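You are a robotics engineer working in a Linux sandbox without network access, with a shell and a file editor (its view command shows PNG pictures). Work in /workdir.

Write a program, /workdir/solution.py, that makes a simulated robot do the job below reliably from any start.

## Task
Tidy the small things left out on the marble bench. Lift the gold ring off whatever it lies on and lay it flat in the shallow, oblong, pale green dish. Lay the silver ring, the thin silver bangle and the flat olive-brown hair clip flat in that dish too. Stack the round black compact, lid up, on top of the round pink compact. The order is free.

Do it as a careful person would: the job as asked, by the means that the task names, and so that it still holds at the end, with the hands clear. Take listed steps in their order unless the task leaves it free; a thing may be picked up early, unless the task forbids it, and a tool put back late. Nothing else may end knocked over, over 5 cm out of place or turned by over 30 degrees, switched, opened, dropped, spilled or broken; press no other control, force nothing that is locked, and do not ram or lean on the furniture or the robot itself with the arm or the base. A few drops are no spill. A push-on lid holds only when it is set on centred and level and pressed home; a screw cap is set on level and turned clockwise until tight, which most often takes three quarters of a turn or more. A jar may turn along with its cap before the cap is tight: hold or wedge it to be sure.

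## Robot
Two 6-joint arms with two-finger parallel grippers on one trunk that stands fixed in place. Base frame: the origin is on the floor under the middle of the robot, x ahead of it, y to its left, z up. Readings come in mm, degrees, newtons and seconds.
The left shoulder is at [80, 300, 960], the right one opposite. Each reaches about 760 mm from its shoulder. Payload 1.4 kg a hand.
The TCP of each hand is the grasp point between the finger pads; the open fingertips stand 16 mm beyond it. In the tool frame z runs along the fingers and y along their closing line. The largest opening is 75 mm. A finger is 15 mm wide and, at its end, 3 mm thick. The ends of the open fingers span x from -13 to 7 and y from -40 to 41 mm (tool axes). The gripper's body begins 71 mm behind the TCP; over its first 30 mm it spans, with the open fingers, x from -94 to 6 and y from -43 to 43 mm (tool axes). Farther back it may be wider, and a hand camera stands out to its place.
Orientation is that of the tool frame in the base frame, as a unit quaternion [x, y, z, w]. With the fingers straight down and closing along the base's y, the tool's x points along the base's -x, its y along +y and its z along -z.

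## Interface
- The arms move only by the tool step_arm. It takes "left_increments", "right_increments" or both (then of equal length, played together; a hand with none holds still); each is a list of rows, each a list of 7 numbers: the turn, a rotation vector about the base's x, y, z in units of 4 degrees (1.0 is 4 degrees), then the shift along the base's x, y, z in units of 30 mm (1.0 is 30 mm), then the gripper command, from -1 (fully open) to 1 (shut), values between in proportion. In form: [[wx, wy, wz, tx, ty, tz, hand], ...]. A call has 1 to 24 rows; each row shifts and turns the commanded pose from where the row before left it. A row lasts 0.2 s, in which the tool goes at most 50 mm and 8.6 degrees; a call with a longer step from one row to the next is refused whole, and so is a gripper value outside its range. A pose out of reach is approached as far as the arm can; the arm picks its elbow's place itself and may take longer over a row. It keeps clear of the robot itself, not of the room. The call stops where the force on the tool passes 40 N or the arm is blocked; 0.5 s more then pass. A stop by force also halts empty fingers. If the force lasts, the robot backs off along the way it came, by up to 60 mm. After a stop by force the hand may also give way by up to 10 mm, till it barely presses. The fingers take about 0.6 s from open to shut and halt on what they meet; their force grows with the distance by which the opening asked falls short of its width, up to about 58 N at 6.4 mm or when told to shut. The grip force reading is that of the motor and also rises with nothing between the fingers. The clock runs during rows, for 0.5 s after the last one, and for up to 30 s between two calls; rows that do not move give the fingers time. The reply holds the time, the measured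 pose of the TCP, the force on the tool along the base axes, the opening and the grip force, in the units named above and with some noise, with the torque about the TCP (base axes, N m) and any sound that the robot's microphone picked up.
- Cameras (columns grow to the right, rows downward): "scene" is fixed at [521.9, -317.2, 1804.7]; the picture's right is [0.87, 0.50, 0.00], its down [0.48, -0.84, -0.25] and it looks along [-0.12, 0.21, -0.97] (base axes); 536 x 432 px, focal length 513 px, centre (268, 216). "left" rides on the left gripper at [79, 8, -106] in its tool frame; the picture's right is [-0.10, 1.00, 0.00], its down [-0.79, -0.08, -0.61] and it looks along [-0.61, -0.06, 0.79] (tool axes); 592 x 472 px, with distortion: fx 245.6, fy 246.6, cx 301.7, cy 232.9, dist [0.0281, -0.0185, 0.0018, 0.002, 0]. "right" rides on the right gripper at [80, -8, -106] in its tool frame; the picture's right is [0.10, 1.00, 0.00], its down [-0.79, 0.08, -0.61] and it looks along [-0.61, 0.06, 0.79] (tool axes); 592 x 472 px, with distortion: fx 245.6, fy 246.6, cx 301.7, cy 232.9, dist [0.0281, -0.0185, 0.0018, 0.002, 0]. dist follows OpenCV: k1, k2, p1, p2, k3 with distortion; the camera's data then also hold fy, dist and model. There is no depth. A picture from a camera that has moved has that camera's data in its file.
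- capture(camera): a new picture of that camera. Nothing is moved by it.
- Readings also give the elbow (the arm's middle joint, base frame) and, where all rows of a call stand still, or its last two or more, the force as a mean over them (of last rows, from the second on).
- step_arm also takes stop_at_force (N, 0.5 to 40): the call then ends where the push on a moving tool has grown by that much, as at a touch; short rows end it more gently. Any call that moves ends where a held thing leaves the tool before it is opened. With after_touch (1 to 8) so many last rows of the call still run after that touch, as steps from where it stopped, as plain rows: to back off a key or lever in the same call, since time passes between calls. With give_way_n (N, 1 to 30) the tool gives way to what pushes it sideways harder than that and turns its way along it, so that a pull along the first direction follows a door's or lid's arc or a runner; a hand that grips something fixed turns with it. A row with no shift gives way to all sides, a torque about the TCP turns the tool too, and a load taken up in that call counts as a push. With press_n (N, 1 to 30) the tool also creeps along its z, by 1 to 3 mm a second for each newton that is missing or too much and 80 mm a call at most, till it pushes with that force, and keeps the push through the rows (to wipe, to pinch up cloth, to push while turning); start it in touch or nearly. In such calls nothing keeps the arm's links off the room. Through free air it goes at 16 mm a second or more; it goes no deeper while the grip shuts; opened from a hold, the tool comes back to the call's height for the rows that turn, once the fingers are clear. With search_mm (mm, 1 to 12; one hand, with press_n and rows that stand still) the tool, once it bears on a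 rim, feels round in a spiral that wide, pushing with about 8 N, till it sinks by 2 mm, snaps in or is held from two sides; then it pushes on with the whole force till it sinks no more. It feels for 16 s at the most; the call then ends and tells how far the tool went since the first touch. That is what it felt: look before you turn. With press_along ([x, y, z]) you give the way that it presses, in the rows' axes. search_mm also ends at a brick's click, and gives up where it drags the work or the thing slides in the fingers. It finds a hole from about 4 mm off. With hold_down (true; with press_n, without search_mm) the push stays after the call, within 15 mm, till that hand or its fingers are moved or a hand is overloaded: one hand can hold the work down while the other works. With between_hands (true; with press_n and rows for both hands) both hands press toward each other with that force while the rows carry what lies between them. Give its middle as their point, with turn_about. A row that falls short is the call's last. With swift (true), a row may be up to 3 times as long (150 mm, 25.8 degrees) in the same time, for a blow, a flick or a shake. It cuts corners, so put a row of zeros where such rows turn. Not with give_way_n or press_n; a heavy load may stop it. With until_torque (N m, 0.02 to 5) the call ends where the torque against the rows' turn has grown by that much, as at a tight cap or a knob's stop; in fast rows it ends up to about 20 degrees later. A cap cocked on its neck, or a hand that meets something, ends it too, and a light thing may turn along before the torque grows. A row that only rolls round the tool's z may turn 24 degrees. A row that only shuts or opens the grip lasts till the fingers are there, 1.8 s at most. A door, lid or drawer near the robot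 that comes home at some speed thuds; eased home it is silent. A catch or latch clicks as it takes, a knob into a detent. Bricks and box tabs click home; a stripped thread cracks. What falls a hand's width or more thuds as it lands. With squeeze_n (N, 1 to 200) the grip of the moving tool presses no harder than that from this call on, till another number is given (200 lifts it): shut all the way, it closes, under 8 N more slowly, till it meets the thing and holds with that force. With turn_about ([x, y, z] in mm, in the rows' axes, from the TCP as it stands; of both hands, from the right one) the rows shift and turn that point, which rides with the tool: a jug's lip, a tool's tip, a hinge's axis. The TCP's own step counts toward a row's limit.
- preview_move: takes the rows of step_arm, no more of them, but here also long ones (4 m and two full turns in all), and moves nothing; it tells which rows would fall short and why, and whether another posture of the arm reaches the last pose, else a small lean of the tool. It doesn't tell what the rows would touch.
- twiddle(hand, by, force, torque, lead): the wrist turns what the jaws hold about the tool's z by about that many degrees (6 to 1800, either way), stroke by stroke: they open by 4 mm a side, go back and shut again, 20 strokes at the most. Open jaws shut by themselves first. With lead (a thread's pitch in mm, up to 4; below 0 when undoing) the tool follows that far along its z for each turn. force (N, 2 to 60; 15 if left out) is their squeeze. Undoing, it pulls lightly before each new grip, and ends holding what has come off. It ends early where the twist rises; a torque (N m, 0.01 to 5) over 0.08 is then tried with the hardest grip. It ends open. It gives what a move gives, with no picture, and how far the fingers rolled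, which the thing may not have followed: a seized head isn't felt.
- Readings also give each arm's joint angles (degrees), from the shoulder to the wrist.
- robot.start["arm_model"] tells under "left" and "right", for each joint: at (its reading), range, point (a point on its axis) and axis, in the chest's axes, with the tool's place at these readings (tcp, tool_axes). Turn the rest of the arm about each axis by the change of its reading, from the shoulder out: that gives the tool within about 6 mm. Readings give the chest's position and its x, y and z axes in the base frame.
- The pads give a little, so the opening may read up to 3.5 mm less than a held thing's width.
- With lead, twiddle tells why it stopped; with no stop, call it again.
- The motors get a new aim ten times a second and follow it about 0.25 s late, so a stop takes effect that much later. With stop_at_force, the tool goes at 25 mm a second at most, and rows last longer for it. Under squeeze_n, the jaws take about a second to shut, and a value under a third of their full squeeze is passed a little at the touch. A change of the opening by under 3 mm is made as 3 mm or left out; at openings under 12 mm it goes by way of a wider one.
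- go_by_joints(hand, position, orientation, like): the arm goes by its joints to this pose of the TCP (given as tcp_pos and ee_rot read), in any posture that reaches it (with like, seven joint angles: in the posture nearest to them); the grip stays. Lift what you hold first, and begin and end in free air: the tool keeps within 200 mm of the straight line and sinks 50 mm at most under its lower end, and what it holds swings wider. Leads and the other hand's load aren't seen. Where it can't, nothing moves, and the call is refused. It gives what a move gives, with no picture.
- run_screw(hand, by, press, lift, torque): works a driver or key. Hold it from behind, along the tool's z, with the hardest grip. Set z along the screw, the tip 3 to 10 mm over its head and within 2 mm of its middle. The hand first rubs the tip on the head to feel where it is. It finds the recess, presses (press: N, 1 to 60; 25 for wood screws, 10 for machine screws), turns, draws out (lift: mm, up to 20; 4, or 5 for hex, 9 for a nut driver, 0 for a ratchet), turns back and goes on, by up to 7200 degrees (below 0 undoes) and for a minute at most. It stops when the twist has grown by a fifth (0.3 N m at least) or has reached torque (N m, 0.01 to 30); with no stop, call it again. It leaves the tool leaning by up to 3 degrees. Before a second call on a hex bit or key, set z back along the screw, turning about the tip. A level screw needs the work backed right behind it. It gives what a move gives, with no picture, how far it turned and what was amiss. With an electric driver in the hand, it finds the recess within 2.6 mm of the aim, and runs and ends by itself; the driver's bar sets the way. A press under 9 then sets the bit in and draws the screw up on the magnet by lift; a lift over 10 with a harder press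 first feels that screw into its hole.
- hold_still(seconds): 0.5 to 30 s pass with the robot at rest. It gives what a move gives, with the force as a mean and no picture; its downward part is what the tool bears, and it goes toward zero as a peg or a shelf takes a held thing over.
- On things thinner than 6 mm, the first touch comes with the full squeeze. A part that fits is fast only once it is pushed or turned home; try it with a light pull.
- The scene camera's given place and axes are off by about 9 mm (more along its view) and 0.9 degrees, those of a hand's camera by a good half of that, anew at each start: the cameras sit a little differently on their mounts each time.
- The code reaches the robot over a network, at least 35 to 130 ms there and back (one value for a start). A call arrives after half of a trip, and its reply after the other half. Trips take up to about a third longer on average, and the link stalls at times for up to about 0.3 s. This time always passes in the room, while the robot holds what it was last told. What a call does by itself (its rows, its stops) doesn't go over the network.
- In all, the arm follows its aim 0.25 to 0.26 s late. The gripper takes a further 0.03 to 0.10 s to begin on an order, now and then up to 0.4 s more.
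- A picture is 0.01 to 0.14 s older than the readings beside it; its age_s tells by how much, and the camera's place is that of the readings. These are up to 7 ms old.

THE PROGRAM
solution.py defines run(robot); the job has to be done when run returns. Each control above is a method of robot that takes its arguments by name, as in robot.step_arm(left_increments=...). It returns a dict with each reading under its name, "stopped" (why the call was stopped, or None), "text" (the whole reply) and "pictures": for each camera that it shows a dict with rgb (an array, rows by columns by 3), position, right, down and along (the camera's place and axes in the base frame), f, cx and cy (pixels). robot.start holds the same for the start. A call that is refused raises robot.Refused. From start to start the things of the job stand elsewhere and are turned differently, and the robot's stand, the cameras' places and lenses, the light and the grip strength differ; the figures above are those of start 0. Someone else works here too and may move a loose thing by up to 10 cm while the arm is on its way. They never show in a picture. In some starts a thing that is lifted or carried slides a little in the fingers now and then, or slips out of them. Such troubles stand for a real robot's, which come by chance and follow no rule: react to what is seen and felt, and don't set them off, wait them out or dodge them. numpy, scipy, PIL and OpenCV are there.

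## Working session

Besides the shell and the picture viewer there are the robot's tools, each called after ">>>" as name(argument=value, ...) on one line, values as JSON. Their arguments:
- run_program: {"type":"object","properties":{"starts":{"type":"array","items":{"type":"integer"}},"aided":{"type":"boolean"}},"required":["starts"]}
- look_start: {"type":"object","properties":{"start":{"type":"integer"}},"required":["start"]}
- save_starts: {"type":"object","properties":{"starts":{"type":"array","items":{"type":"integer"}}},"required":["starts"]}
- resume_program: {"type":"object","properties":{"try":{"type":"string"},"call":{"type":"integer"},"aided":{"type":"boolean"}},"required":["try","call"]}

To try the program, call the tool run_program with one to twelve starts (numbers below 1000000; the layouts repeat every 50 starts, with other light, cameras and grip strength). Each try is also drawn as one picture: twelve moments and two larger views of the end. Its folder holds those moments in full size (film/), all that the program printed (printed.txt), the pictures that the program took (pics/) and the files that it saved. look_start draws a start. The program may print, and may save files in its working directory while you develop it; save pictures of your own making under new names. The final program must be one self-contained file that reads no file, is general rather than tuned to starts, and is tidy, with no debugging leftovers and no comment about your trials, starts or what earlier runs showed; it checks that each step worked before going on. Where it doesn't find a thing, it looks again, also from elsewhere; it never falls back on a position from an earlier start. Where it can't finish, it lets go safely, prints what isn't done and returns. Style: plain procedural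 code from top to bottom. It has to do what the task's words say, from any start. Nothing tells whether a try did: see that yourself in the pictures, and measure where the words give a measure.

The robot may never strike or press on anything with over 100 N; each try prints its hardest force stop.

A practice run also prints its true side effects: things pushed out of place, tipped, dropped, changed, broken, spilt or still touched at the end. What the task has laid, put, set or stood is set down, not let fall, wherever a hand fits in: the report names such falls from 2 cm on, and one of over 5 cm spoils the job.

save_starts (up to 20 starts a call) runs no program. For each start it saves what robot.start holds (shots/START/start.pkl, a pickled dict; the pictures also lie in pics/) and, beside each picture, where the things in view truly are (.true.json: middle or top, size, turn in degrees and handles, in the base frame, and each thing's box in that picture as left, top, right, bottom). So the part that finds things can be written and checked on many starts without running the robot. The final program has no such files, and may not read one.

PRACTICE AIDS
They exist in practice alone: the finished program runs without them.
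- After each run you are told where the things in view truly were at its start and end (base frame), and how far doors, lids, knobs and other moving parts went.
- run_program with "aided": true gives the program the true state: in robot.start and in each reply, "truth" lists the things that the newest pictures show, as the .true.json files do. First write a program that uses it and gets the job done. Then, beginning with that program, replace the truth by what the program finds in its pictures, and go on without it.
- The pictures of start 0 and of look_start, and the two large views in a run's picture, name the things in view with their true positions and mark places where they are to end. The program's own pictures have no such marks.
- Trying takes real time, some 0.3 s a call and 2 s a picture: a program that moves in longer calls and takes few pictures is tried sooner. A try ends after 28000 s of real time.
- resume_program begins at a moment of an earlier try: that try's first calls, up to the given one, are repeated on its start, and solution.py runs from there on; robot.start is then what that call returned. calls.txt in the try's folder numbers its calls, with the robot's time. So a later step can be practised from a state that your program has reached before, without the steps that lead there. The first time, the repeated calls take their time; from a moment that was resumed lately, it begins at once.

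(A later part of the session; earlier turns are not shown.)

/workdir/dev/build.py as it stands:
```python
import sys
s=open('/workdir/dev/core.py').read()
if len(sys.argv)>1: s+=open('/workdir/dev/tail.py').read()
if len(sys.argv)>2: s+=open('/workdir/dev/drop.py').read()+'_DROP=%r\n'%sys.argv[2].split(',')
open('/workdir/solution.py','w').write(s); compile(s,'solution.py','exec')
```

View /tmp/m26.png

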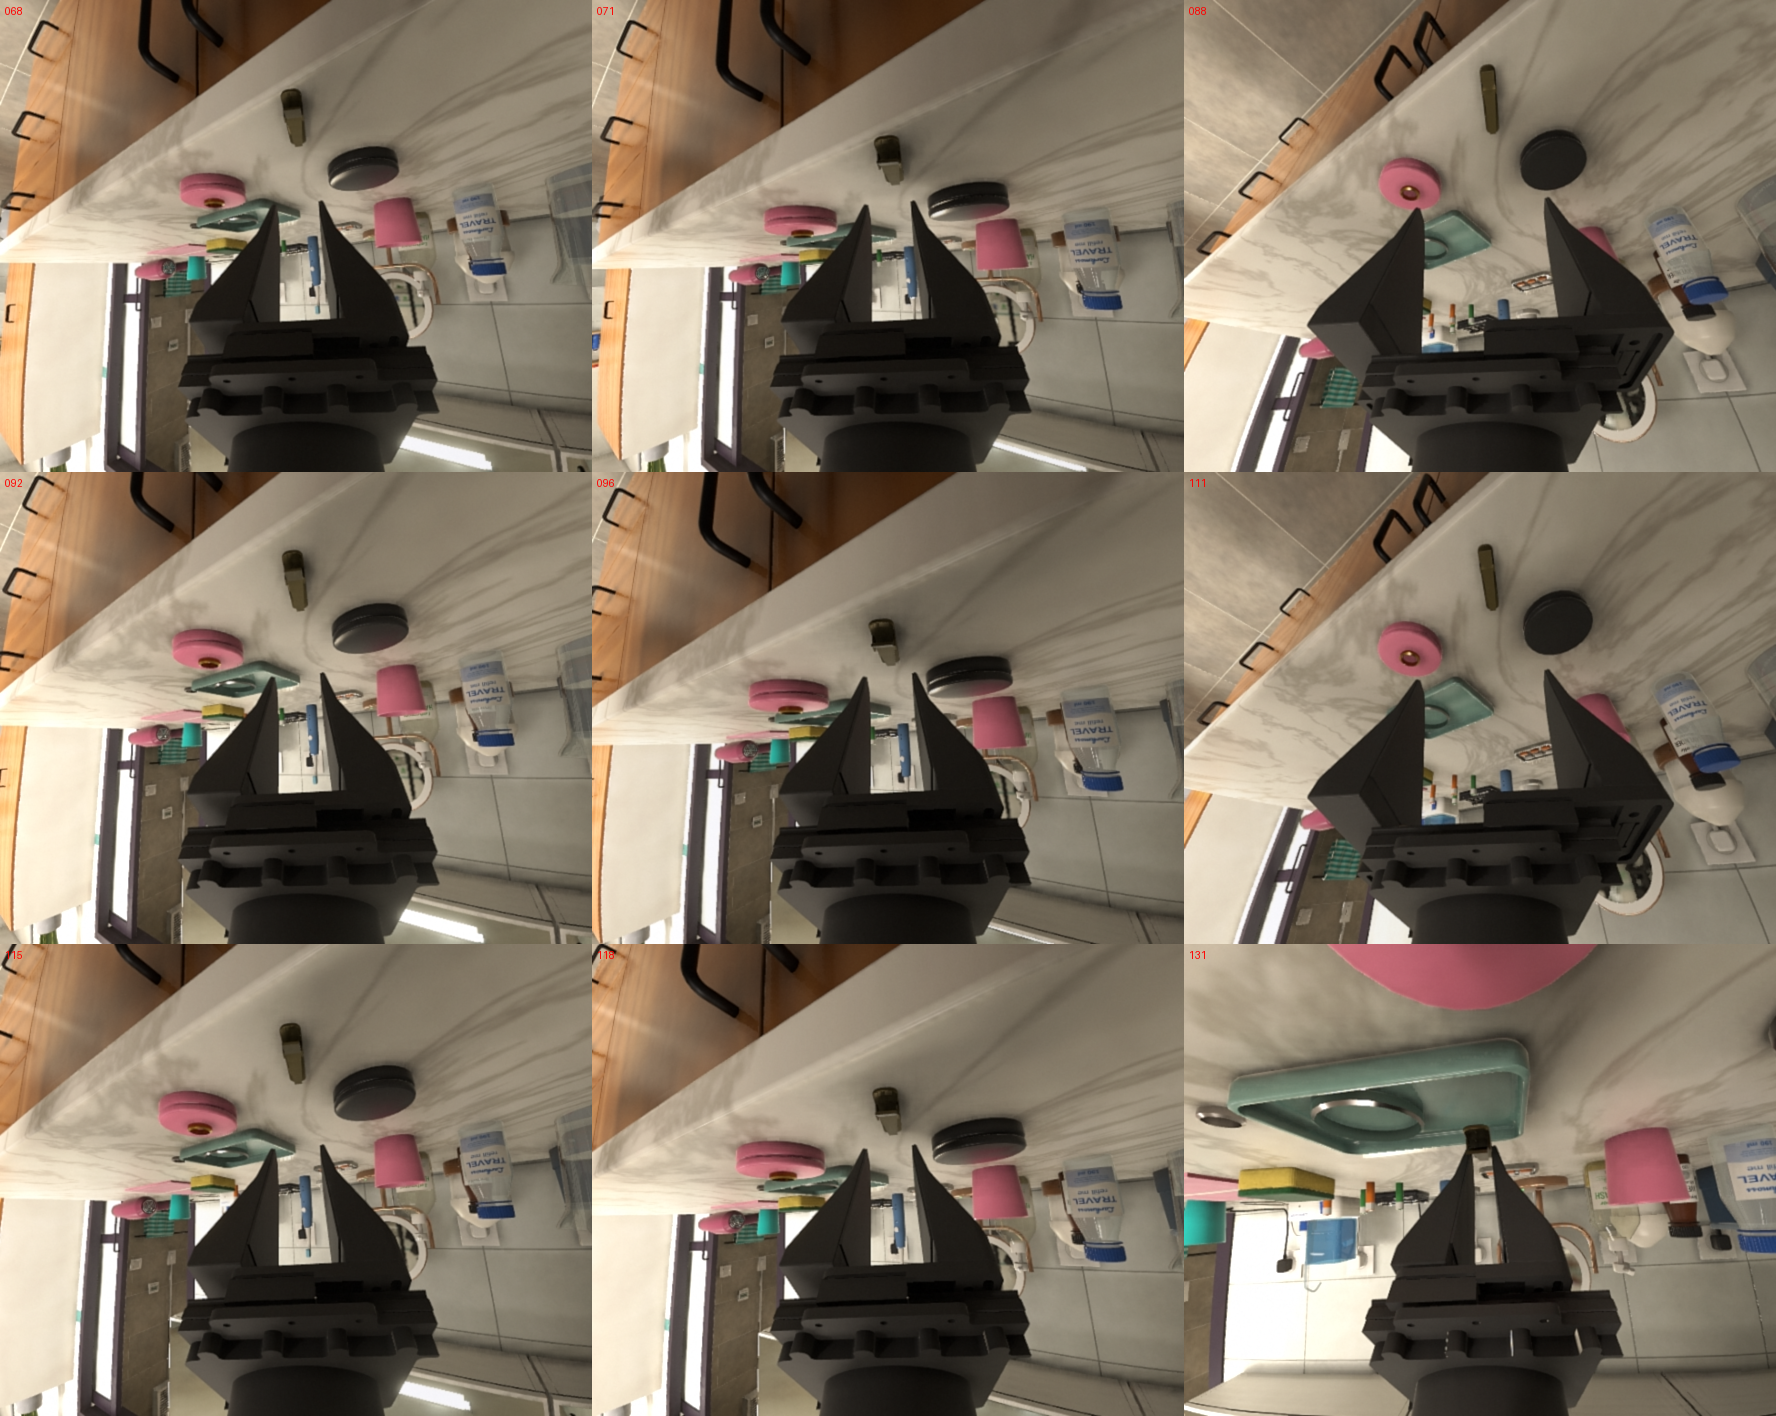

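```bash
cd /workdir && python3 dev/build.py dev && grep -n "^def " dev/core.py | tr '\n' ';' | cut -c1-6000
```

```text
68:def turn(vector):;72:def turn_of(matrix):;76:def dot(a, b):;80:def length(vector):;84:def unit(vector):;88:def level(angle):;93:def wrapped(angle):;97:def tool_axes(heading, lean):;104:def combinations(*values):;108:def flat_poses(places, yaws):;112:def is_flat(pose):;116:def axes_of(poses):;121:def overhang(name, pose):;126:def top_of(name, pose):;130:def in_frame_of(pose, points):;137:def outside(name, pose, points):;146:def gap_to(name, pose, points):;153:def is_round(name):;157:def outline(name, poses):;182:def finger_section(back, opening, side):;190:def describe_arm(start, hand):;208:def read_pose(readings, hand):;212:def posture(arm, tcp, axes):;235:def poses_at(arm, angles):;248:def strain(arm, tcp, axes):;260:def error_effects(arm, tcp, axes):;272:def spread(shift, degrees):;276:def fit_errors(arm, tcp, axes):;288:def as_true(arm, tcp, axes):;295:def as_read(arm, tips, true_axes):;306:def blur(image, sigma):;310:def disc(radius):;314:def view_of(picture):;327:def pixels_of(view, local):;339:def project(view, points):;343:def sample(image, pixels):;352:def balance(view, points):;362:def colours(tones):;375:def mask_gripper(view, arm, opening):;386:def measure_fingertips(arm, views, opening):;419:def make_map(view):;443:def from_edge(chart, points):;447:def on_map(chart, layer, points):;452:def map_window(chart, view, stride):;462:def veins(light, mask, fine, coarse):;468:def laid_on_map(view, place, axes, points):;476:def rough_matches(chart, view):;497:def fine_match(chart, view, place, axes, prior):;527:def look(world, arm):;567:def laid_before(world, name):;572:def surface(world, name, points):;586:def settle(world, name, poses):;603:def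 is_ring(name):;607:def silhouette(view, name, poses):;616:def without(view, name, pose):;629:def seen_well(view, points):;636:def edge_scores(view, name, poses, gap, softness=1.0):;673:def refine(view, name, pose, reach):;683:def slide_clip(view, gains, pose, reach):;700:def match_clip(world, view, start):;724:def colour_share(view, pixels, kinds):;731:def body_pixels(view, name, pose, sizes):;737:def likeness(view, name, pose):;750:def stands_free(world, view, name, pose):;761:def roundness(view, name, pose):;771:def sheen(view, name, pose):;778:def sight_gap(world, view, others, spots):;790:def in_plain_view(world, view, name, poses, anywhere):;801:def trust(world, view, name, pose, anywhere):;813:def best_fit(world, view, name, spots, turns, anywhere):;841:def search_step(name):;845:def likely_spots(world, view, name):;866:def find(world, view, name, near=None, reach=12.0):;888:def spot(world, view, name, reach=12.0):;896:def forget(world, name):;908:def may_be_covered(world, name):;914:def is_gone(world, view, name):;920:def review(world, view, names):;936:def mark_clutter(world):;946:def missing(world):;952:def send(world, arm, shifts, spins, **options):;966:def set_opening(world, arm, opening, **options):;971:def drive(world, arm, tcp, axes, step):;997:def hand_now(world, arm):;1001:def go(world, arm, tips, axes, step=3.0, spare=0.0):;1008:def line_up(world, arm, tips, axes, tolerance):;1017:def touch_down(world, arm, tips, axes, beyond):;1034:def rise(world, arm, height):;1042:def park(world, arm):;1052:def heading_to(arm, points):;1056:def route(world, arm, start, end, keep_off=()):;1070:def follow(world, arm, way, axes, step, spare=0.0):;1083:def hover(world, arm, place, heading, lean, up):;1094:def look_at(world, arm, point, up):;1103:def look_over(world, point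, up):;1111:def survey(world):;1125:def place_on_bench(world, inward, y):;1129:def calibrate(world, arm):;1142:def seek(world, name):;1160:def ahead_of_tips(lean):;1165:def clearance(world, name, points):;1177:def crowding(gap, wanted=6.0):;1181:def finger_room(world, move, tips, axes, opening):;1188:def stance_costs(world, move, middles, headings, lean, opening):;1202:def room_in_dish(world, name, poses):;1208:def room_from(world, others, name, poses):;1219:def goal_of(name):;1223:def is_done(world, name):;1233:def destinations(world, move):;1273:def choose_destination(world, move, places):;1284:def grip_of(headings, width, twist=0.0, inset=0.0, topple=0.0, cost=0.0):;1291:def grips(arm, name, pose):;1306:def askew(pose, headings, width):;1311:def missed(world, name):;1316:def plan_move(world, name, arms, relay_to=None):;1341:def plan_drag(world, name, arms, most):;1365:def plan_relay(world, name, arms, direct_cost):;1377:def plan(world, name):;1392:def held_width(world, arm):;1398:def still_there(world, view, name, reach):;1410:def approach(world, move):;1428:def grip_point(world, move, back, up):;1434:def pick_up(world, move):;1465:def drag(world, move):;1479:def holding_point(move, place, axes, up):;1484:def carry(world, move, place, axes):;1502:def let_go(world, move):;1513:def set_down(world, move, place, axes):;1526:def put_back(world, move):;1532:def deliver(world, move):;1557:def shift_thing(world, move):;1577:def inspect(world):;1587:def next_move(world, attempts):;1608:def tidy(world):;1631:def run(robot):;
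```

>>> run_program(starts=[26], aided=true)

```text
start 26: the program ran to its end; ended at 694 s after 437 calls; force stops 0; side effects: none; picture: runs/030_start26/film.png
truly, at the start (base frame, mm): gold ring middle [450.0, -20.0, 871.0], turned -90.0 degrees; jewellery dish top [565.0, -80.0, 854.0], turned -90.0 degrees; silver ring middle [547.0, -193.0, 853.0], turned -28.0 degrees; bangle middle [536.0, -315.0, 854.0], turned -19.0 degrees; hair clip middle [411.0, 118.0, 854.0], turned 151.0 degrees; powder compact middle [513.0, 131.0, 855.0], turned 30.0 degrees; powder compact middle [450.0, -20.0, 855.0], turned -90.0 degrees; hair clip jaw middle [409.0, 119.0, 857.0], turned to -0.0 degrees (shut 0.0, open 28.0); compact lid middle [450.0, -20.0, 865.0], turned to -0.0 degrees (shut 0.0, open 115.0); compact lid middle [513.0, 131.0, 865.0], turned to -0.0 degrees (shut 0.0, open 115.0); jewellery dish middle [565.0, -80.0, 858.0], turned -90.0 degrees
truly, at the end (base frame, mm): gold ring middle [467.0, -20.0, 871.0], turned -125.0 degrees; jewellery dish top [566.0, -82.0, 854.0], turned -89.0 degrees; silver ring middle [540.0, -206.0, 853.0], turned -27.0 degrees; bangle middle [565.0, -110.0, 858.0], turned 49.0 degrees; hair clip middle [559.0, -36.0, 858.0], turned 178.0 degrees; powder compact middle [513.0, 131.0, 855.0], turned 30.0 degrees; powder compact middle [469.0, -6.0, 855.0], turned -92.0 degrees
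truly, parts that move: hair clip jaw turns from 0 (shut) to 28 (open) degrees: -0 at the start, -0 to -0 on the way, -0 at the end; compact lid turns from 0 (shut) to 115 (open) degrees: -0 at the start, -0 to -0 on the way, -0 at the end; compact lid turns from 0 (shut) to 115 (open) degrees: -0 at the start, -0 to -0 on the way, -0 at the end; Sunday lid turns from 0 (shut) to 120 (open) degrees: -0 at the start, -0 to -0 on the way, -0 at the end; hand wash bottle pump slides from 0 (shut) to 12 (open) mm: -0 at the start, -0 to -0 on the way, -0 at the end; compact lid turns from 0 (shut) to 115 (open) degrees: -0 at the start, -0 to -0 on the way, -0 at the end; electric toothbrush button slides from 0 (shut) to 2 (open) mm: -0 at the start, -0 to -0 on the way, -0 at the end; Saturday lid turns from 0 (shut) to 120 (open) degrees: -0 at the start, -0 to -0 on the way, -0 at the end
Not done: silver ring, gold ring, black compact
```

```bash
cd /workdir && cat runs/030_start26/trace.txt | cut -c1-220 | head -250
```

```text
  7.8 c3   find dish v0 [583.8 -76.6 850.0 90d] (0.97,1.00,1.00) ALL
  7.8 c3   find pink v0 [468.2 -16.7 850.0 0d] (0.93,1.00,1.00) ALL
  7.8 c3   find black v0 [530.4 134.4 850.0 0d] (0.92,1.00,1.00) ALL
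  7.8 c3   find clip v0 [429.3 121.1 850.0 332d] (0.99,1.00,1.00) ALL
  7.8 c3   find bangle v0 [556.6 -312.2 850.0 0d] (0.93,1.00,1.00) ALL
  7.8 c3   find gold v0 [469.1 -16.7 868.0 0d] (0.63,1.00,1.00) ALL
  7.8 c3   find silver v0 [567.3 -189.4 850.0 0d] (0.54,1.00,1.00) ALL
  7.8 c3 SURVEY done: [] missing [] cpu 3.09
 15.2 c4     go z 130.0 elb 60 miss fwd -1.2 side 0.0 up -0.4 F [-10.3, 1.2, -4.4]
 16.4 c6 look 1 l fit 0.96 n 1 tips [507.2 280.5 986.7] roll 4.2 scale 0.002 cpu 2.36
 21.4 c7     go z 130.0 elb 58 miss fwd -0.2 side -1.0 up -1.3 F [-7.2, 4.0, -2.2]
 22.5 c9 look 2 l fit 0.93 n 2 tips [474.8 106.6 980.9] roll 0.8 scale -0.001 cpu 0.18
 22.5 c9   find dish v2 None  ALL
 22.5 c9   find pink v2 [469.1 -17.1 850.0 0d] (0.95,1.00,1.00) ALL
 22.5 c9   find black v2 [531.0 134.0 850.0 0d] (0.93,1.00,1.00) ALL
 22.5 c9   find clip v2 [430.2 120.2 850.0 152d] (0.98,1.00,1.00) ALL
 22.5 c9   find bangle v2 None  ALL
 22.5 c9   find gold v2 [468.7 -16.3 868.0 0d] (1.00,1.00,1.00) ALL
 22.5 c9   find silver v2 None  ALL
 22.5 c9 tips left [5.4 -1.6 18.6]
 33.7 c11     go z 130.0 elb 63 miss fwd 1.6 side 1.2 up -1.7 F [-6.1, -0.6, -3.7]
 34.8 c13 look 3 r fit 0.95 n 1 tips [506.7 -280.1 975.4] roll -1.6 scale 0.002 cpu 2.57
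 40.0 c14     go z 130.0 elb 66 miss fwd -1.9 side -0.2 up 0.7 F [0.7, -1.3, 0.5]
 41.1 c16 look 4 r fit 0.94 n 2 tips [467.4 -108.6 978.7] roll -0.4 scale -0.002 cpu 0.20
 41.1 c16   find dish v4 [584.3 -77.0 850.0 90d] (0.98,1.00,1.00) ALL
 41.1 c16   find pink v4 [469.1 -17.1 850.0 0d] (0.96,1.00,1.00) d [0.0 0.0]
 41.1 c16   find clip v4 [430.2 120.2 850.0 152d] (1.00,1.00,1.00) d [0.0 0.0]
 41.1 c16   find bangle v4 [556.7 -313.9 850.0 0d] (0.69,1.00,1.00) ALL
 41.1 c16   find gold v4 [469.1 -17.1 868.0 0d] (1.00,1.00,1.00) d [0.4 -0.8]
 41.1 c16   find silver v4 None  ALL
 41.1 c16   find silver v4 [566.9 -189.6 850.0 0d] (0.83,1.00,1.00) d [-0.4 -0.1]
 41.1 c16 tips right [15.0 10.1 -1.2]
 41.1 c16 PLAN bangle right cost 3.08 lean 33 w 66 in 0.00 pick -2 place [584.5 -101.0 854.0 39d] h 39   cpu 0.21
 46.1 c17     go z 70.0 elb 93 miss fwd 2.6 side 1.6 up -1.5 F [0.5, 0.3, 1.5]
 47.2 c19 look 5 r fit 0.91 n 3 tips [540.4 -311.0 921.0] roll 0.2 scale -0.004 cpu 0.14
 47.2 c19   find bangle v5 [555.1 -310.9 850.0 0d] (0.53,1.00,1.00) d [-1.6 3.0]
 49.5 c20     go z 21.0 elb 96 miss fwd -1.0 side -0.9 up -0.9 F [0.4, -0.7, 1.9]
 50.7 c22 look 6 r fit 0.91 n 4 tips [554.6 -310.9 871.1] roll 0.3 scale -0.002 cpu 0.09
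 50.7 c22   find bangle v6 [555.2 -310.2 850.0 0d] (0.55,1.00,1.00) d [0.1 0.7]
 52.8 c23     go z 12.1 elb 98 miss fwd -0.6 side -0.0 up 1.0 F [0.9, -0.2, 2.6]
 54.4 c24     go z 5.0 elb 98 miss fwd -1.1 side -0.5 up -2.7 F [-0.5, 0.5, 3.8]
 55.9 c25     go z 3.5 elb 99 miss fwd -1.1 side 0.1 up -3.9 F [0.5, -0.1, 6.8]
 57.3 c26     go z 3.3 elb 99 miss fwd -1.3 side 0.1 up -3.5 F [1.9, -0.9, 7.1]
 58.8 c27     go z 3.1 elb 100 miss fwd -1.0 side -0.5 up -3.5 F [-0.5, -0.2, 9.4]
 59.6 c28   touch 7.48 miss fwd -0.7 side 0.1 [1.0, -1.2, 3.3]
 62.0 c29     go z 52.0 elb 94 miss fwd 5.2 side 0.6 up 7.5 F [-1.3, 0.0, -3.5]
 63.5 c30     go z 70.0 elb 90 miss fwd 0.6 side -0.8 up 0.1 F [0.7, -0.7, -4.7]
 63.5 c30 PICK bangle False 75.00 z 69.92
 63.5 c30       T[536, -315, 854] y-19 tilt0
 65.1 c31     go z 125.0 elb 64 miss fwd -1.1 side -0.6 up -3.0 F [-11.0, 0.2, -5.4]
 66.3 c33 look 7 r fit 0.95 n 5 tips [521.0 -309.3 978.9] roll 0.1 scale -0.003 cpu 0.15
 66.3 c33   find bangle v7 [557.6 -312.4 850.0 0d] (0.62,1.00,1.00) ALL
 66.3 c33 SEEK bangle [557.6 -312.4 850.0 0d]
 66.3 c33 PLAN bangle right cost 3.11 lean 33 w 66 in 0.00 pick -16 place [584.5 -104.0 854.0 50d] h 50   cpu 0.18
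 69.5 c34     go z 70.0 elb 92 miss fwd -1.0 side 0.5 up 0.9 F [6.0, -1.5, 1.1]
 70.7 c36 look 8 r fit 0.91 n 6 tips [541.1 -313.7 917.8] roll -0.0 scale 0.000 cpu 0.14
 70.7 c36   find bangle v8 [555.7 -310.1 850.0 0d] (0.54,1.00,1.00) d [-1.9 2.3]
 73.0 c37     go z 21.0 elb 96 miss fwd 1.4 side -0.4 up -2.5 F [0.0, -0.1, 1.8]
 74.2 c39 look 9 r fit 0.90 n 7 tips [552.2 -308.6 874.1] roll 0.2 scale -0.002 cpu 0.09
 74.2 c39   find bangle v9 [555.7 -310.4 850.0 0d] (0.49,1.00,1.00) d [0.0 -0.3]
 76.1 c40     go z 16.0 elb 97 miss fwd -0.5 side -0.1 up 0.6 F [0.4, -1.0, 2.8]
 77.7 c41     go z 6.9 elb 98 miss fwd 0.2 side 0.3 up -0.8 F [0.4, 0.4, 4.2]
 79.2 c42     go z 3.5 elb 98 miss fwd 0.2 side 0.4 up -3.6 F [-4.0, -0.6, 3.7]
 80.6 c43     go z 3.2 elb 98 miss fwd 0.3 side -0.2 up -3.6 F [-6.4, -1.4, 5.6]
 82.1 c44     go z 3.0 elb 98 miss fwd -0.2 side 0.3 up -3.5 F [-4.8, -0.6, 8.4]
 83.0 c45   touch 7.54 miss fwd -0.0 side 0.5 [-9.2, 0.4, 1.4]
 84.7 c46   opening 0.00 -> 62.00 11.30
 86.7 c47     go z 41.5 elb 93 miss fwd 1.8 side 1.0 up 8.6 F [-0.5, -0.3, -2.8]
 87.8 c48     go z 41.5 elb 92 miss fwd 0.2 side 0.3 up -0.8 F [0.5, -0.3, -2.4]
 87.8 c48 PICK bangle True 62.00 z 42.35
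 87.8 c48       T[534, -315, 888] y-19 tilt1
 90.6 c49     go z 41.5 elb 84 miss fwd -1.7 side 2.0 up -3.1 F [-6.5, -0.7, -1.1]
 93.5 c50     go z 41.5 elb 60 miss fwd -0.2 side 0.3 up -1.0 F [-13.7, -4.7, -2.5]
 93.5 c50   carry True w 62.00 T[571, -107, 889] y47 tilt0
 94.6 c52 look 10 r fit 0.90 n 8 tips [587.9 -104.7 893.0] roll 0.1 scale 0.000 cpu 0.13
 94.6 c52   find dish v10 [583.4 -78.6 850.0 90d] (0.87,1.00,1.00) d [-0.9 -1.6]
 96.6 c53     go z 37.5 elb 65 miss fwd 1.5 side -1.3 up 3.3 F [6.6, 2.3, 2.3]
 98.0 c54     go z 37.5 elb 65 miss fwd -0.3 side -0.8 up 1.5 F [7.3, 1.8, -0.7]
 99.9 c55     go z 27.0 elb 67 miss fwd -0.5 side 0.7 up -1.5 F [-1.3, -0.5, 0.6]
101.8 c56     go z 19.5 elb 68 miss fwd 1.0 side -1.2 up -1.2 F [-1.5, 0.1, 0.1]
103.2 c57     go z 15.7 elb 69 miss fwd -1.2 side 0.3 up -3.3 F [-1.0, 0.7, 0.1]
104.7 c58     go z 14.9 elb 69 miss fwd 1.9 side -1.0 up 2.6 F [-8.4, -3.0, -0.9]
104.7 c58   touch 0.74 miss fwd 1.9 side -1.0 [-8.4, -3.0, -0.9]
105.7 c59   opening 73.00 -> 73.00 0.00
108.0 c60     go z 38.4 elb 64 miss fwd -2.2 side 0.5 up 0.6 F [4.7, 1.1, -1.3]
110.0 c61     go z 82.9 elb 65 miss fwd -0.4 side 1.2 up 0.8 F [2.3, 1.0, -0.7]
110.0 c61 PUT bangle True
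110.0 c61       T[564, -108, 858] y48 tilt0
111.2 c63 look 11 r fit 0.92 n 9 tips [564.8 -112.1 931.4] roll -0.0 scale -0.003 cpu 0.20
111.2 c63   find dish v11 [584.8 -78.8 850.0 90d] (0.97,1.00,1.00) d [1.3 -0.2]
111.2 c63   find bangle v11 [583.9 -105.5 854.0 0d] (0.64,1.00,1.00) d [2.2 0.9]
111.2 c63 PLAN clip left cost 7.28 lean 43 w 12.40 in 0.00 pick -28 place [579.1 -30.7 854.0 177d] h -3   cpu 0.36
113.0 c64     go z 90.0 elb 64 miss fwd 1.0 side -0.6 up 2.8 F [0.4, 0.5, -2.8]
122.3 c66     go z 70.0 elb 127 miss fwd 2.3 side -0.8 up 2.3 F [-3.2, 2.5, -1.1]
123.4 c68 look 12 l fit 0.89 n 3 tips [412.5 130.0 917.1] roll 0.6 scale -0.000 cpu 0.11
123.4 c68   find clip v12 [430.6 120.6 850.0 152d] (0.95,1.00,1.00) d [0.4 0.4]
126.1 c69     go z 21.0 elb 130 miss fwd -1.9 side 0.3 up -1.0 F [-0.1, 0.0, 1.0]
127.2 c71 look 13 l fit 0.80 n 4 tips [430.3 119.1 872.3] roll 0.4 scale -0.001 cpu 0.07
127.2 c71   find clip v13 [429.4 121.4 850.0 152d] (0.82,1.00,1.00) d [-1.2 0.8]
129.2 c72     go z 16.0 elb 131 miss fwd 0.1 side 0.9 up -0.0 F [-1.5, -0.4, 1.3]
130.8 c73     go z 7.2 elb 133 miss fwd 0.6 side 0.2 up -0.0 F [0.6, -1.9, 2.9]
132.3 c74     go z 3.3 elb 133 miss fwd 1.5 side 0.4 up 1.2 F [-1.5, 1.1, 1.7]
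133.7 c75     go z -1.4 elb 133 miss fwd -1.5 side 0.1 up -3.3 F [-2.7, 1.4, 4.4]
134.6 c76   touch 2.12 miss fwd -1.4 side 0.3 [-1.9, 0.5, 1.2]
136.2 c77   opening 0.00 -> 12.00 16.80
138.2 c78     go z 36.1 elb 128 miss fwd -0.0 side -0.6 up -0.2 F [0.2, 0.0, -3.3]
138.2 c78 PICK clip True 12.00 z 36.37
138.2 c78       T[411, 117, 888] y151 tilt0
140.9 c79     go z 36.1 elb 101 miss fwd 0.3 side 0.8 up -0.2 F [-6.4, 4.6, -0.7]
140.9 c80 !! stopped in row 7 (left hand): the held thing left the tool; the commanded pose is now the measured one []
143.2 c80     go z 36.1 elb 76 miss fwd 28.4 side -29.3 up -2.0 F [0.2, 0.7, 1.1]
143.2 c80   carry False w 0.00 T[519, 8, 854] y170 tilt0
143.2 c80 PUT clip False
143.2 c80       T[519, 8, 854] y170 tilt0
144.6 c81     go z 52.0 elb 73 miss fwd 0.8 side 0.0 up 4.8 F [0.0, 0.6, -1.7]
146.2 c82     go z 70.0 elb 69 miss fwd -0.2 side 0.0 up 0.8 F [-0.2, -0.5, -1.4]
148.6 c83     go z 125.0 elb 52 miss fwd 28.4 side -0.2 up -4.2 F [1.0, -0.6, 1.2]
149.8 c85 look 14 l fit 0.91 n 5 tips [497.5 31.6 977.4] roll 0.3 scale 0.005 cpu 0.15
149.8 c85   find clip v14 [536.9 11.6 850.0 170d] (0.95,1.00,0.93) ALL
149.8 c85   find dish v14 [584.4 -76.1 850.0 90d] (0.93,1.00,1.00) d [-0.3 2.7]
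149.8 c85   find pink v14 [469.1 -17.0 850.0 0d] (0.94,1.00,1.00) d [0.0 0.1]
149.8 c85 SEEK clip [536.9 11.6 850.0 170d]
149.8 c85 PLAN clip right cost 11.29 lean 33 w 12.40 in 16 pick -10 place [578.3 -25.1 854.0 190d] h 10   cpu 0.52
164.2 c89     go z 70.0 elb 54 miss fwd 0.9 side -1.5 up -1.1 F [-5.9, -5.5, -2.0]
165.3 c91 look 15 r fit 0.89 n 10 tips [519.9 1.7 921.2] roll -0.1 scale -0.006 cpu 0.18
165.3 c91   find clip v15 [537.8 11.4 850.0 170d] (0.85,1.00,0.93) d [0.8 -0.2]
168.3 c92     go z 21.0 elb 59 miss fwd -1.8 side 2.7 up -2.7 F [1.2, 0.1, 3.5]
169.5 c94 look 16 r fit 0.87 n 11 tips [521.3 11.5 873.7] roll -0.2 scale -0.006 cpu 0.07
169.5 c94   find clip v16 [536.8 12.0 850.0 170d] (0.77,1.00,0.87) d [-0.9 0.6]
171.6 c95     go z 16.0 elb 59 miss fwd -2.4 side 2.4 up -7.1 F [1.4, 0.9, 6.2]
173.3 c96     go z 16.0 elb 60 miss fwd -2.4 side 1.7 up -6.2 F [-0.9, 0.0, 7.1]
175.0 c97     go z 16.0 elb 60 miss fwd -2.7 side 1.9 up -6.1 F [-3.1, -3.1, 5.9]
176.6 c98     go z 16.0 elb 59 miss fwd -2.4 side 1.1 up -6.7 F [-0.1, -0.4, 5.5]
178.4 c99     go z 13.7 elb 59 miss fwd -2.1 side 0.8 up -8.7 F [-6.2, -7.8, 4.6]
180.3 c100     go z 13.4 elb 59 miss fwd -2.1 side 0.4 up -9.1 F [3.4, 1.2, 9.6]
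181.1 c101   touch 21.09 miss fwd 5.4 side -5.1 [-5.3, -6.8, -0.3]
183.2 c102     go z 52.0 elb 53 miss fwd 6.1 side -3.5 up 6.6 F [-1.3, -2.0, -2.1]
184.6 c103     go z 70.0 elb 53 miss fwd 9.3 side 10.7 up 8.3 F [4.7, 3.4, -1.0]
184.6 c103 PICK clip False 25.20 z 61.70
184.6 c103       T[519, 8, 854] y170 tilt0
185.7 c104     go z 70.0 elb 53 miss fwd 2.2 side 1.7 up -2.2 F [1.5, -0.6, -2.1]
188.3 c105     go z 125.0 elb 51 miss fwd 18.0 side -1.7 up -6.6 F [-4.6, -2.7, -3.2]
189.4 c107 look 17 r fit 0.90 n 12 tips [489.8 -14.9 981.1] roll 0.6 scale -0.003 cpu 0.16
189.4 c107   find clip v17 [538.0 12.0 850.0 172d] (0.92,1.00,1.00) ALL
189.4 c107   find dish v17 [584.3 -77.3 850.0 90d] (0.96,1.00,1.00) d [-0.1 -1.2]
189.4 c107   find pink v17 [469.7 -16.8 850.0 0d] (0.95,1.00,1.00) d [0.6 0.2]
189.4 c107 SEEK clip [538.0 12.0 850.0 172d]
189.4 c107 PLAN clip right cost 14.36 lean 33 w 12.40 in 16 pick -8 place [578.2 -26.4 854.0 190d] h 10   cpu 0.49
193.7 c108     go z 70.0 elb 53 miss fwd 1.2 side 3.5 up 0.8 F [-10.2, -9.6, -3.3]
194.9 c110 look 18 r fit 0.90 n 13 tips [523.5 0.3 919.2] roll -0.1 scale -0.008 cpu 0.12
194.9 c110   find clip v18 [537.3 11.7 850.0 170d] (0.91,1.00,0.93) d [-0.7 -0.3]
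197.8 c111     go z 21.0 elb 59 miss fwd 0.9 side -0.0 up -1.6 F [-7.4, -7.3, -0.1]
198.9 c113 look 19 r fit 0.87 n 14 tips [519.1 15.3 873.0] roll -0.2 scale -0.007 cpu 0.10
198.9 c113   find clip v19 [536.9 11.3 850.0 169d] (0.63,1.00,0.96) d [-0.5 -0.4]
201.3 c114     go z 16.0 elb 59 miss fwd -1.2 side -0.4 up -6.7 F [5.2, 5.6, 6.9]
203.2 c115     go z 13.7 elb 61 miss fwd -1.9 side 0.6 up -8.0 F [4.2, 4.6, 9.2]
205.0 c116     go z 12.7 elb 61 miss fwd -1.5 side -0.1 up -8.3 F [-6.2, -4.8, 5.5]
205.9 c117   touch 20.00 miss fwd 2.3 side 1.9 [-10.0, -8.4, -0.7]
208.1 c118   opening 0.00 -> 0.00 15.10
209.2 c119   opening 25.40 -> 25.00 0.20
211.4 c120     go z 52.0 elb 54 miss fwd 1.5 side 1.1 up 5.8 F [-1.0, -0.8, -1.3]
213.1 c121     go z 70.0 elb 52 miss fwd 5.5 side 6.8 up 1.5 F [6.3, 5.4, 0.2]
213.1 c121 PICK clip False 25.00 z 68.47
213.1 c121       T[519, 7, 854] y172 tilt0
215.8 c122     go z 125.0 elb 51 miss fwd 20.2 side 0.8 up -6.6 F [4.4, 3.5, 1.8]
216.9 c124 look 20 r fit 0.91 n 15 tips [490.4 -19.5 981.2] roll 0.4 scale -0.004 cpu 0.13
216.9 c124   find clip v20 [537.4 10.7 850.0 173d] (0.99,1.00,1.00) ALL
216.9 c124   find dish v20 [584.9 -79.8 850.0 91d] (0.96,1.00,1.00) d [0.6 -2.4]
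216.9 c124   find pink v20 [469.2 -16.7 850.0 0d] (0.95,1.00,1.00) d [-0.4 0.1]
216.9 c124 SEEK clip [537.4 10.7 850.0 173d]
216.9 c124 PLAN clip left cost 15.78 lean 40 w 12.40 in 16 pick -7 place [578.5 -31.8 854.0 177d] h -3   cpu 0.43
230.0 c127     go z 70.0 elb 79 miss fwd 0.0 side -1.5 up -0.6 F [-8.2, 6.4, -2.7]
231.2 c129 look 21 l fit 0.91 n 6 tips [523.8 20.9 919.8] roll 0.0 scale 0.002 cpu 0.12
231.2 c129   find clip v21 [538.4 10.5 850.0 171d] (0.90,1.00,0.93) d [1.0 -0.3]
233.9 c130     go z 21.0 elb 85 miss fwd 1.1 side 0.3 up -2.4 F [0.2, 0.7, 1.4]
235.1 c132 look 22 l fit 0.85 n 7 tips [520.0 13.2 873.6] roll -0.0 scale 0.001 cpu 0.08
235.1 c132   find clip v22 [537.9 10.1 850.0 171d] (0.61,1.00,0.66) d [-0.5 -0.4]
237.0 c133     go z 16.0 elb 86 miss fwd -0.7 side 0.1 up 1.3 F [1.5, -1.0, 1.6]
238.7 c134     go z 6.6 elb 88 miss fwd 0.3 side 0.3 up 1.2 F [0.9, -0.3, 1.0]
240.1 c135     go z 1.9 elb 88 miss fwd -0.2 side 0.0 up -1.1 F [-0.4, 0.2, 1.9]
241.6 c136     go z -0.5 elb 88 miss fwd 0.1 side 0.9 up -2.3 F [-4.5, 3.0, 2.8]
243.1 c137     go z -1.7 elb 88 miss fwd -0.4 side -0.3 up -3.5 F [-2.9, 1.8, 4.1]
243.9 c138   touch 2.32 miss fwd -0.1 side -0.1 [-4.9, 3.1, 0.6]
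245.8 c139   opening 0.00 -> 12.40 15.70
247.8 c140     go z 36.3 elb 84 miss fwd 2.5 side -1.8 up 5.9 F [0.6, -1.1, -2.1]
247.8 c140 PICK clip True 12.40 z 30.41
247.8 c140       T[516, 7, 881] y171 tilt1
248.9 c141     go z 36.3 elb 83 miss fwd -0.5 side 0.9 up -0.3 F [-1.7, 1.2, -2.4]
251.5 c142     go z 36.3 elb 52 miss fwd -1.4 side 0.1 up -4.1 F [-10.8, 8.9, -2.6]
251.5 c142   carry True w 12.40 T[560, -36, 892] y178 tilt0
252.6 c144 look 23 l fit 0.92 n 8 tips [562.4 -31.5 889.9] roll -0.2 scale 0.001 cpu 0.09
252.6 c144   find dish v23 [585.6 -78.0 850.0 90d] (0.88,1.00,0.97) d [0.7 1.8]
254.5 c145     go z 32.3 elb 55 miss fwd 1.6 side -1.1 up 5.6 F [4.8, -3.8, 0.6]
256.0 c146     go z 32.3 elb 53 miss fwd -2.0 side 1.6 up -3.0 F [-1.2, 0.0, -2.0]
257.4 c147     go z 32.3 elb 55 miss fwd 0.9 side -0.8 up 2.2 F [5.8, -4.8, 0.7]
259.3 c148     go z 21.1 elb 56 miss fwd 1.0 side -0.2 up -0.9 F [-3.2, 2.8, 0.5]
260.9 c149     go z 13.4 elb 58 miss fwd -0.8 side -1.1 up -2.6 F [-0.1, -0.5, 1.1]
262.4 c150     go z 10.7 elb 59 miss fwd -0.5 side -0.7 up 0.1 F [1.2, -0.8, 2.2]
263.9 c151     go z 7.1 elb 59 miss fwd -0.1 side 1.7 up -1.7 F [0.5, -0.4, 2.1]
265.0 c152     go z 6.3 elb 58 miss fwd -0.6 side 2.4 up -0.4 F [3.0, -3.1, 0.7]
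265.0 c152   touch 0.37 miss fwd -0.6 side 2.4 [3.0, -3.1, 0.7]
266.1 c153   opening 21.40 -> 21.20 0.10
268.3 c154     go z 32.3 elb 53 miss fwd 0.1 side -0.6 up 3.0 F [0.7, -1.4, -1.6]
270.5 c155     go z 74.3 elb 56 miss fwd 1.4 side -1.2 up 3.4 F [-2.2, 2.5, -1.6]
270.5 c155 PUT clip True
270.5 c155       T[559, -36, 858] y178 tilt0
271.6 c157 look 24 l fit 0.93 n 9 tips [543.5 -18.2 921.3] roll 0.0 scale -0.001 cpu 0.15
271.6 c157   find dish v24 [586.0 -78.3 850.0 91d] (0.95,1.00,1.00) d [0.4 -0.3]
271.6 c157   find clip v24 [581.6 -32.5 854.0 179d] (0.91,1.00,1.00) d [2.0 0.0]
271.6 c157 PLAN silver right cost 1.17 lean 28 w 23.00 in 0.00 pick 12 place [580.5 -105.4 854.0 20d] h 20   cpu 0.14
274.0 c158     go z 90.0 elb 53 miss fwd 0.5 side -0.1 up -0.5 F [0.6, 2.1, -1.9]
284.9 c161     go z 70.0 elb 78 miss fwd -0.4 side 1.6 up 0.3 F [-2.3, -1.7, -1.1]
286.1 c163 look 25 r fit 0.85 n 16 tips [552.4 -195.4 920.3] roll -0.2 scale -0.006 cpu 0.15
286.1 c163   find silver v25 [566.3 -189.2 850.0 0d] (0.92,1.00,1.00) d [-0.6 0.3]
288.4 c164     go z 21.0 elb 82 miss fwd 0.7 side -0.1 up -0.2 F [-3.2, -1.6, 1.7]
289.6 c166 look 26 r fit 0.80 n 17 tips [563.2 -189.3 871.3] roll -0.2 scale -0.006 cpu 0.09
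289.6 c166   find silver v26 [566.4 -189.3 850.0 0d] (0.89,0.80,1.00) d [0.1 -0.1]
291.6 c167     go z 12.3 elb 82 miss fwd 0.3 side -0.4 up -0.1 F [1.0, 0.2, 1.3]
293.3 c168     go z 5.5 elb 83 miss fwd -0.4 side -0.2 up -4.0 F [0.7, -0.3, 4.3]
294.7 c169     go z 4.3 elb 83 miss fwd -0.6 side 0.2 up -4.8 F [1.9, 0.6, 7.6]
296.2 c170     go z 4.1 elb 83 miss fwd -0.7 side -0.2 up -4.4 F [1.6, 0.2, 9.2]
297.0 c171   touch 9.65 miss fwd -0.3 side -0.7 [-1.5, -0.7, 1.9]
299.5 c172     go z 52.0 elb 77 miss fwd 1.4 side 0.8 up 7.7 F [-0.1, 0.0, -2.0]
300.9 c173     go z 70.0 elb 72 miss fwd -0.5 side -0.3 up -1.1 F [0.4, 0.8, -2.1]
300.9 c173 PICK silver False 35.60 z 71.07
300.9 c173       T[547, -193, 853] y-28 tilt0
302.6 c174     go z 125.0 elb 58 miss fwd -0.2 side -1.2 up -3.2 F [-1.4, -0.2, -1.4]
303.7 c176 look 27 r fit 0.87 n 18 tips [531.9 -195.6 978.4] roll 0.1 scale -0.004 cpu 0.18
303.7 c176   find silver v27 [566.7 -189.4 850.0 0d] (0.86,1.00,1.00) ALL
303.7 c176   find dish v27 [584.7 -80.2 850.0 91d] (0.97,1.00,1.00) d [-1.3 -1.9]
303.7 c176 SEEK silver [566.7 -189.4 850.0 0d]
303.7 c176 PLAN silver right cost 1.04 lean 28 w 23.00 in 0.00 pick -3 place [579.0 -107.3 854.0 20d] h 20   cpu 0.13
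306.8 c177     go z 70.0 elb 77 miss fwd 0.5 side 0.1 up 2.5 F [7.6, 1.8, 0.5]
307.9 c179 look 28 r fit 0.83 n 19 tips [549.1 -191.9 917.4] roll 0.0 scale -0.005 cpu 0.15
307.9 c179   find silver v28 [567.1 -189.3 850.0 0d] (0.91,1.00,1.00) d [0.4 0.1]
310.2 c180     go z 21.0 elb 80 miss fwd -1.7 side -0.2 up -2.4 F [1.1, 0.6, 1.6]
311.4 c182 look 29 r fit 0.78 n 20 tips [566.5 -188.9 873.8] roll 0.1 scale -0.007 cpu 0.11
311.4 c182   find silver v29 [566.8 -189.7 850.0 0d] (0.90,1.00,1.00) d [-0.3 -0.3]
313.3 c183     go z 16.0 elb 82 miss fwd 0.9 side 0.5 up -0.0 F [0.7, 0.4, 1.6]
315.1 c184     go z 7.2 elb 82 miss fwd 0.9 side -0.1 up -2.1 F [-5.7, -0.7, 1.5]
316.6 c185     go z 4.2 elb 82 miss fwd 0.5 side 0.6 up -4.9 F [-3.7, 0.5, 3.7]
318.1 c186     go z 4.1 elb 82 miss fwd 0.6 side -0.1 up -4.4 F [-4.6, -1.3, 6.1]
319.5 c187     go z 3.8 elb 82 miss fwd -0.1 side 0.1 up -4.4 F [1.0, 0.2, 10.1]
320.4 c188   touch 9.29 miss fwd 0.2 side 0.8 [-5.3, -1.0, 3.3]
323.0 c189   opening 0.00 -> 0.00 0.80
324.1 c190   opening 36.00 -> 35.80 0.00
326.5 c191     go z 52.0 elb 76 miss fwd 2.6 side 2.2 up 8.7 F [0.4, 0.3, -2.7]
328.0 c192     go z 70.0 elb 71 miss fwd 0.3 side -0.3 up -0.9 F [0.1, 0.6, -1.9]
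328.0 c192 PICK silver False 36.00 z 70.88
328.0 c192       T[547, -193, 853] y-28 tilt0
```

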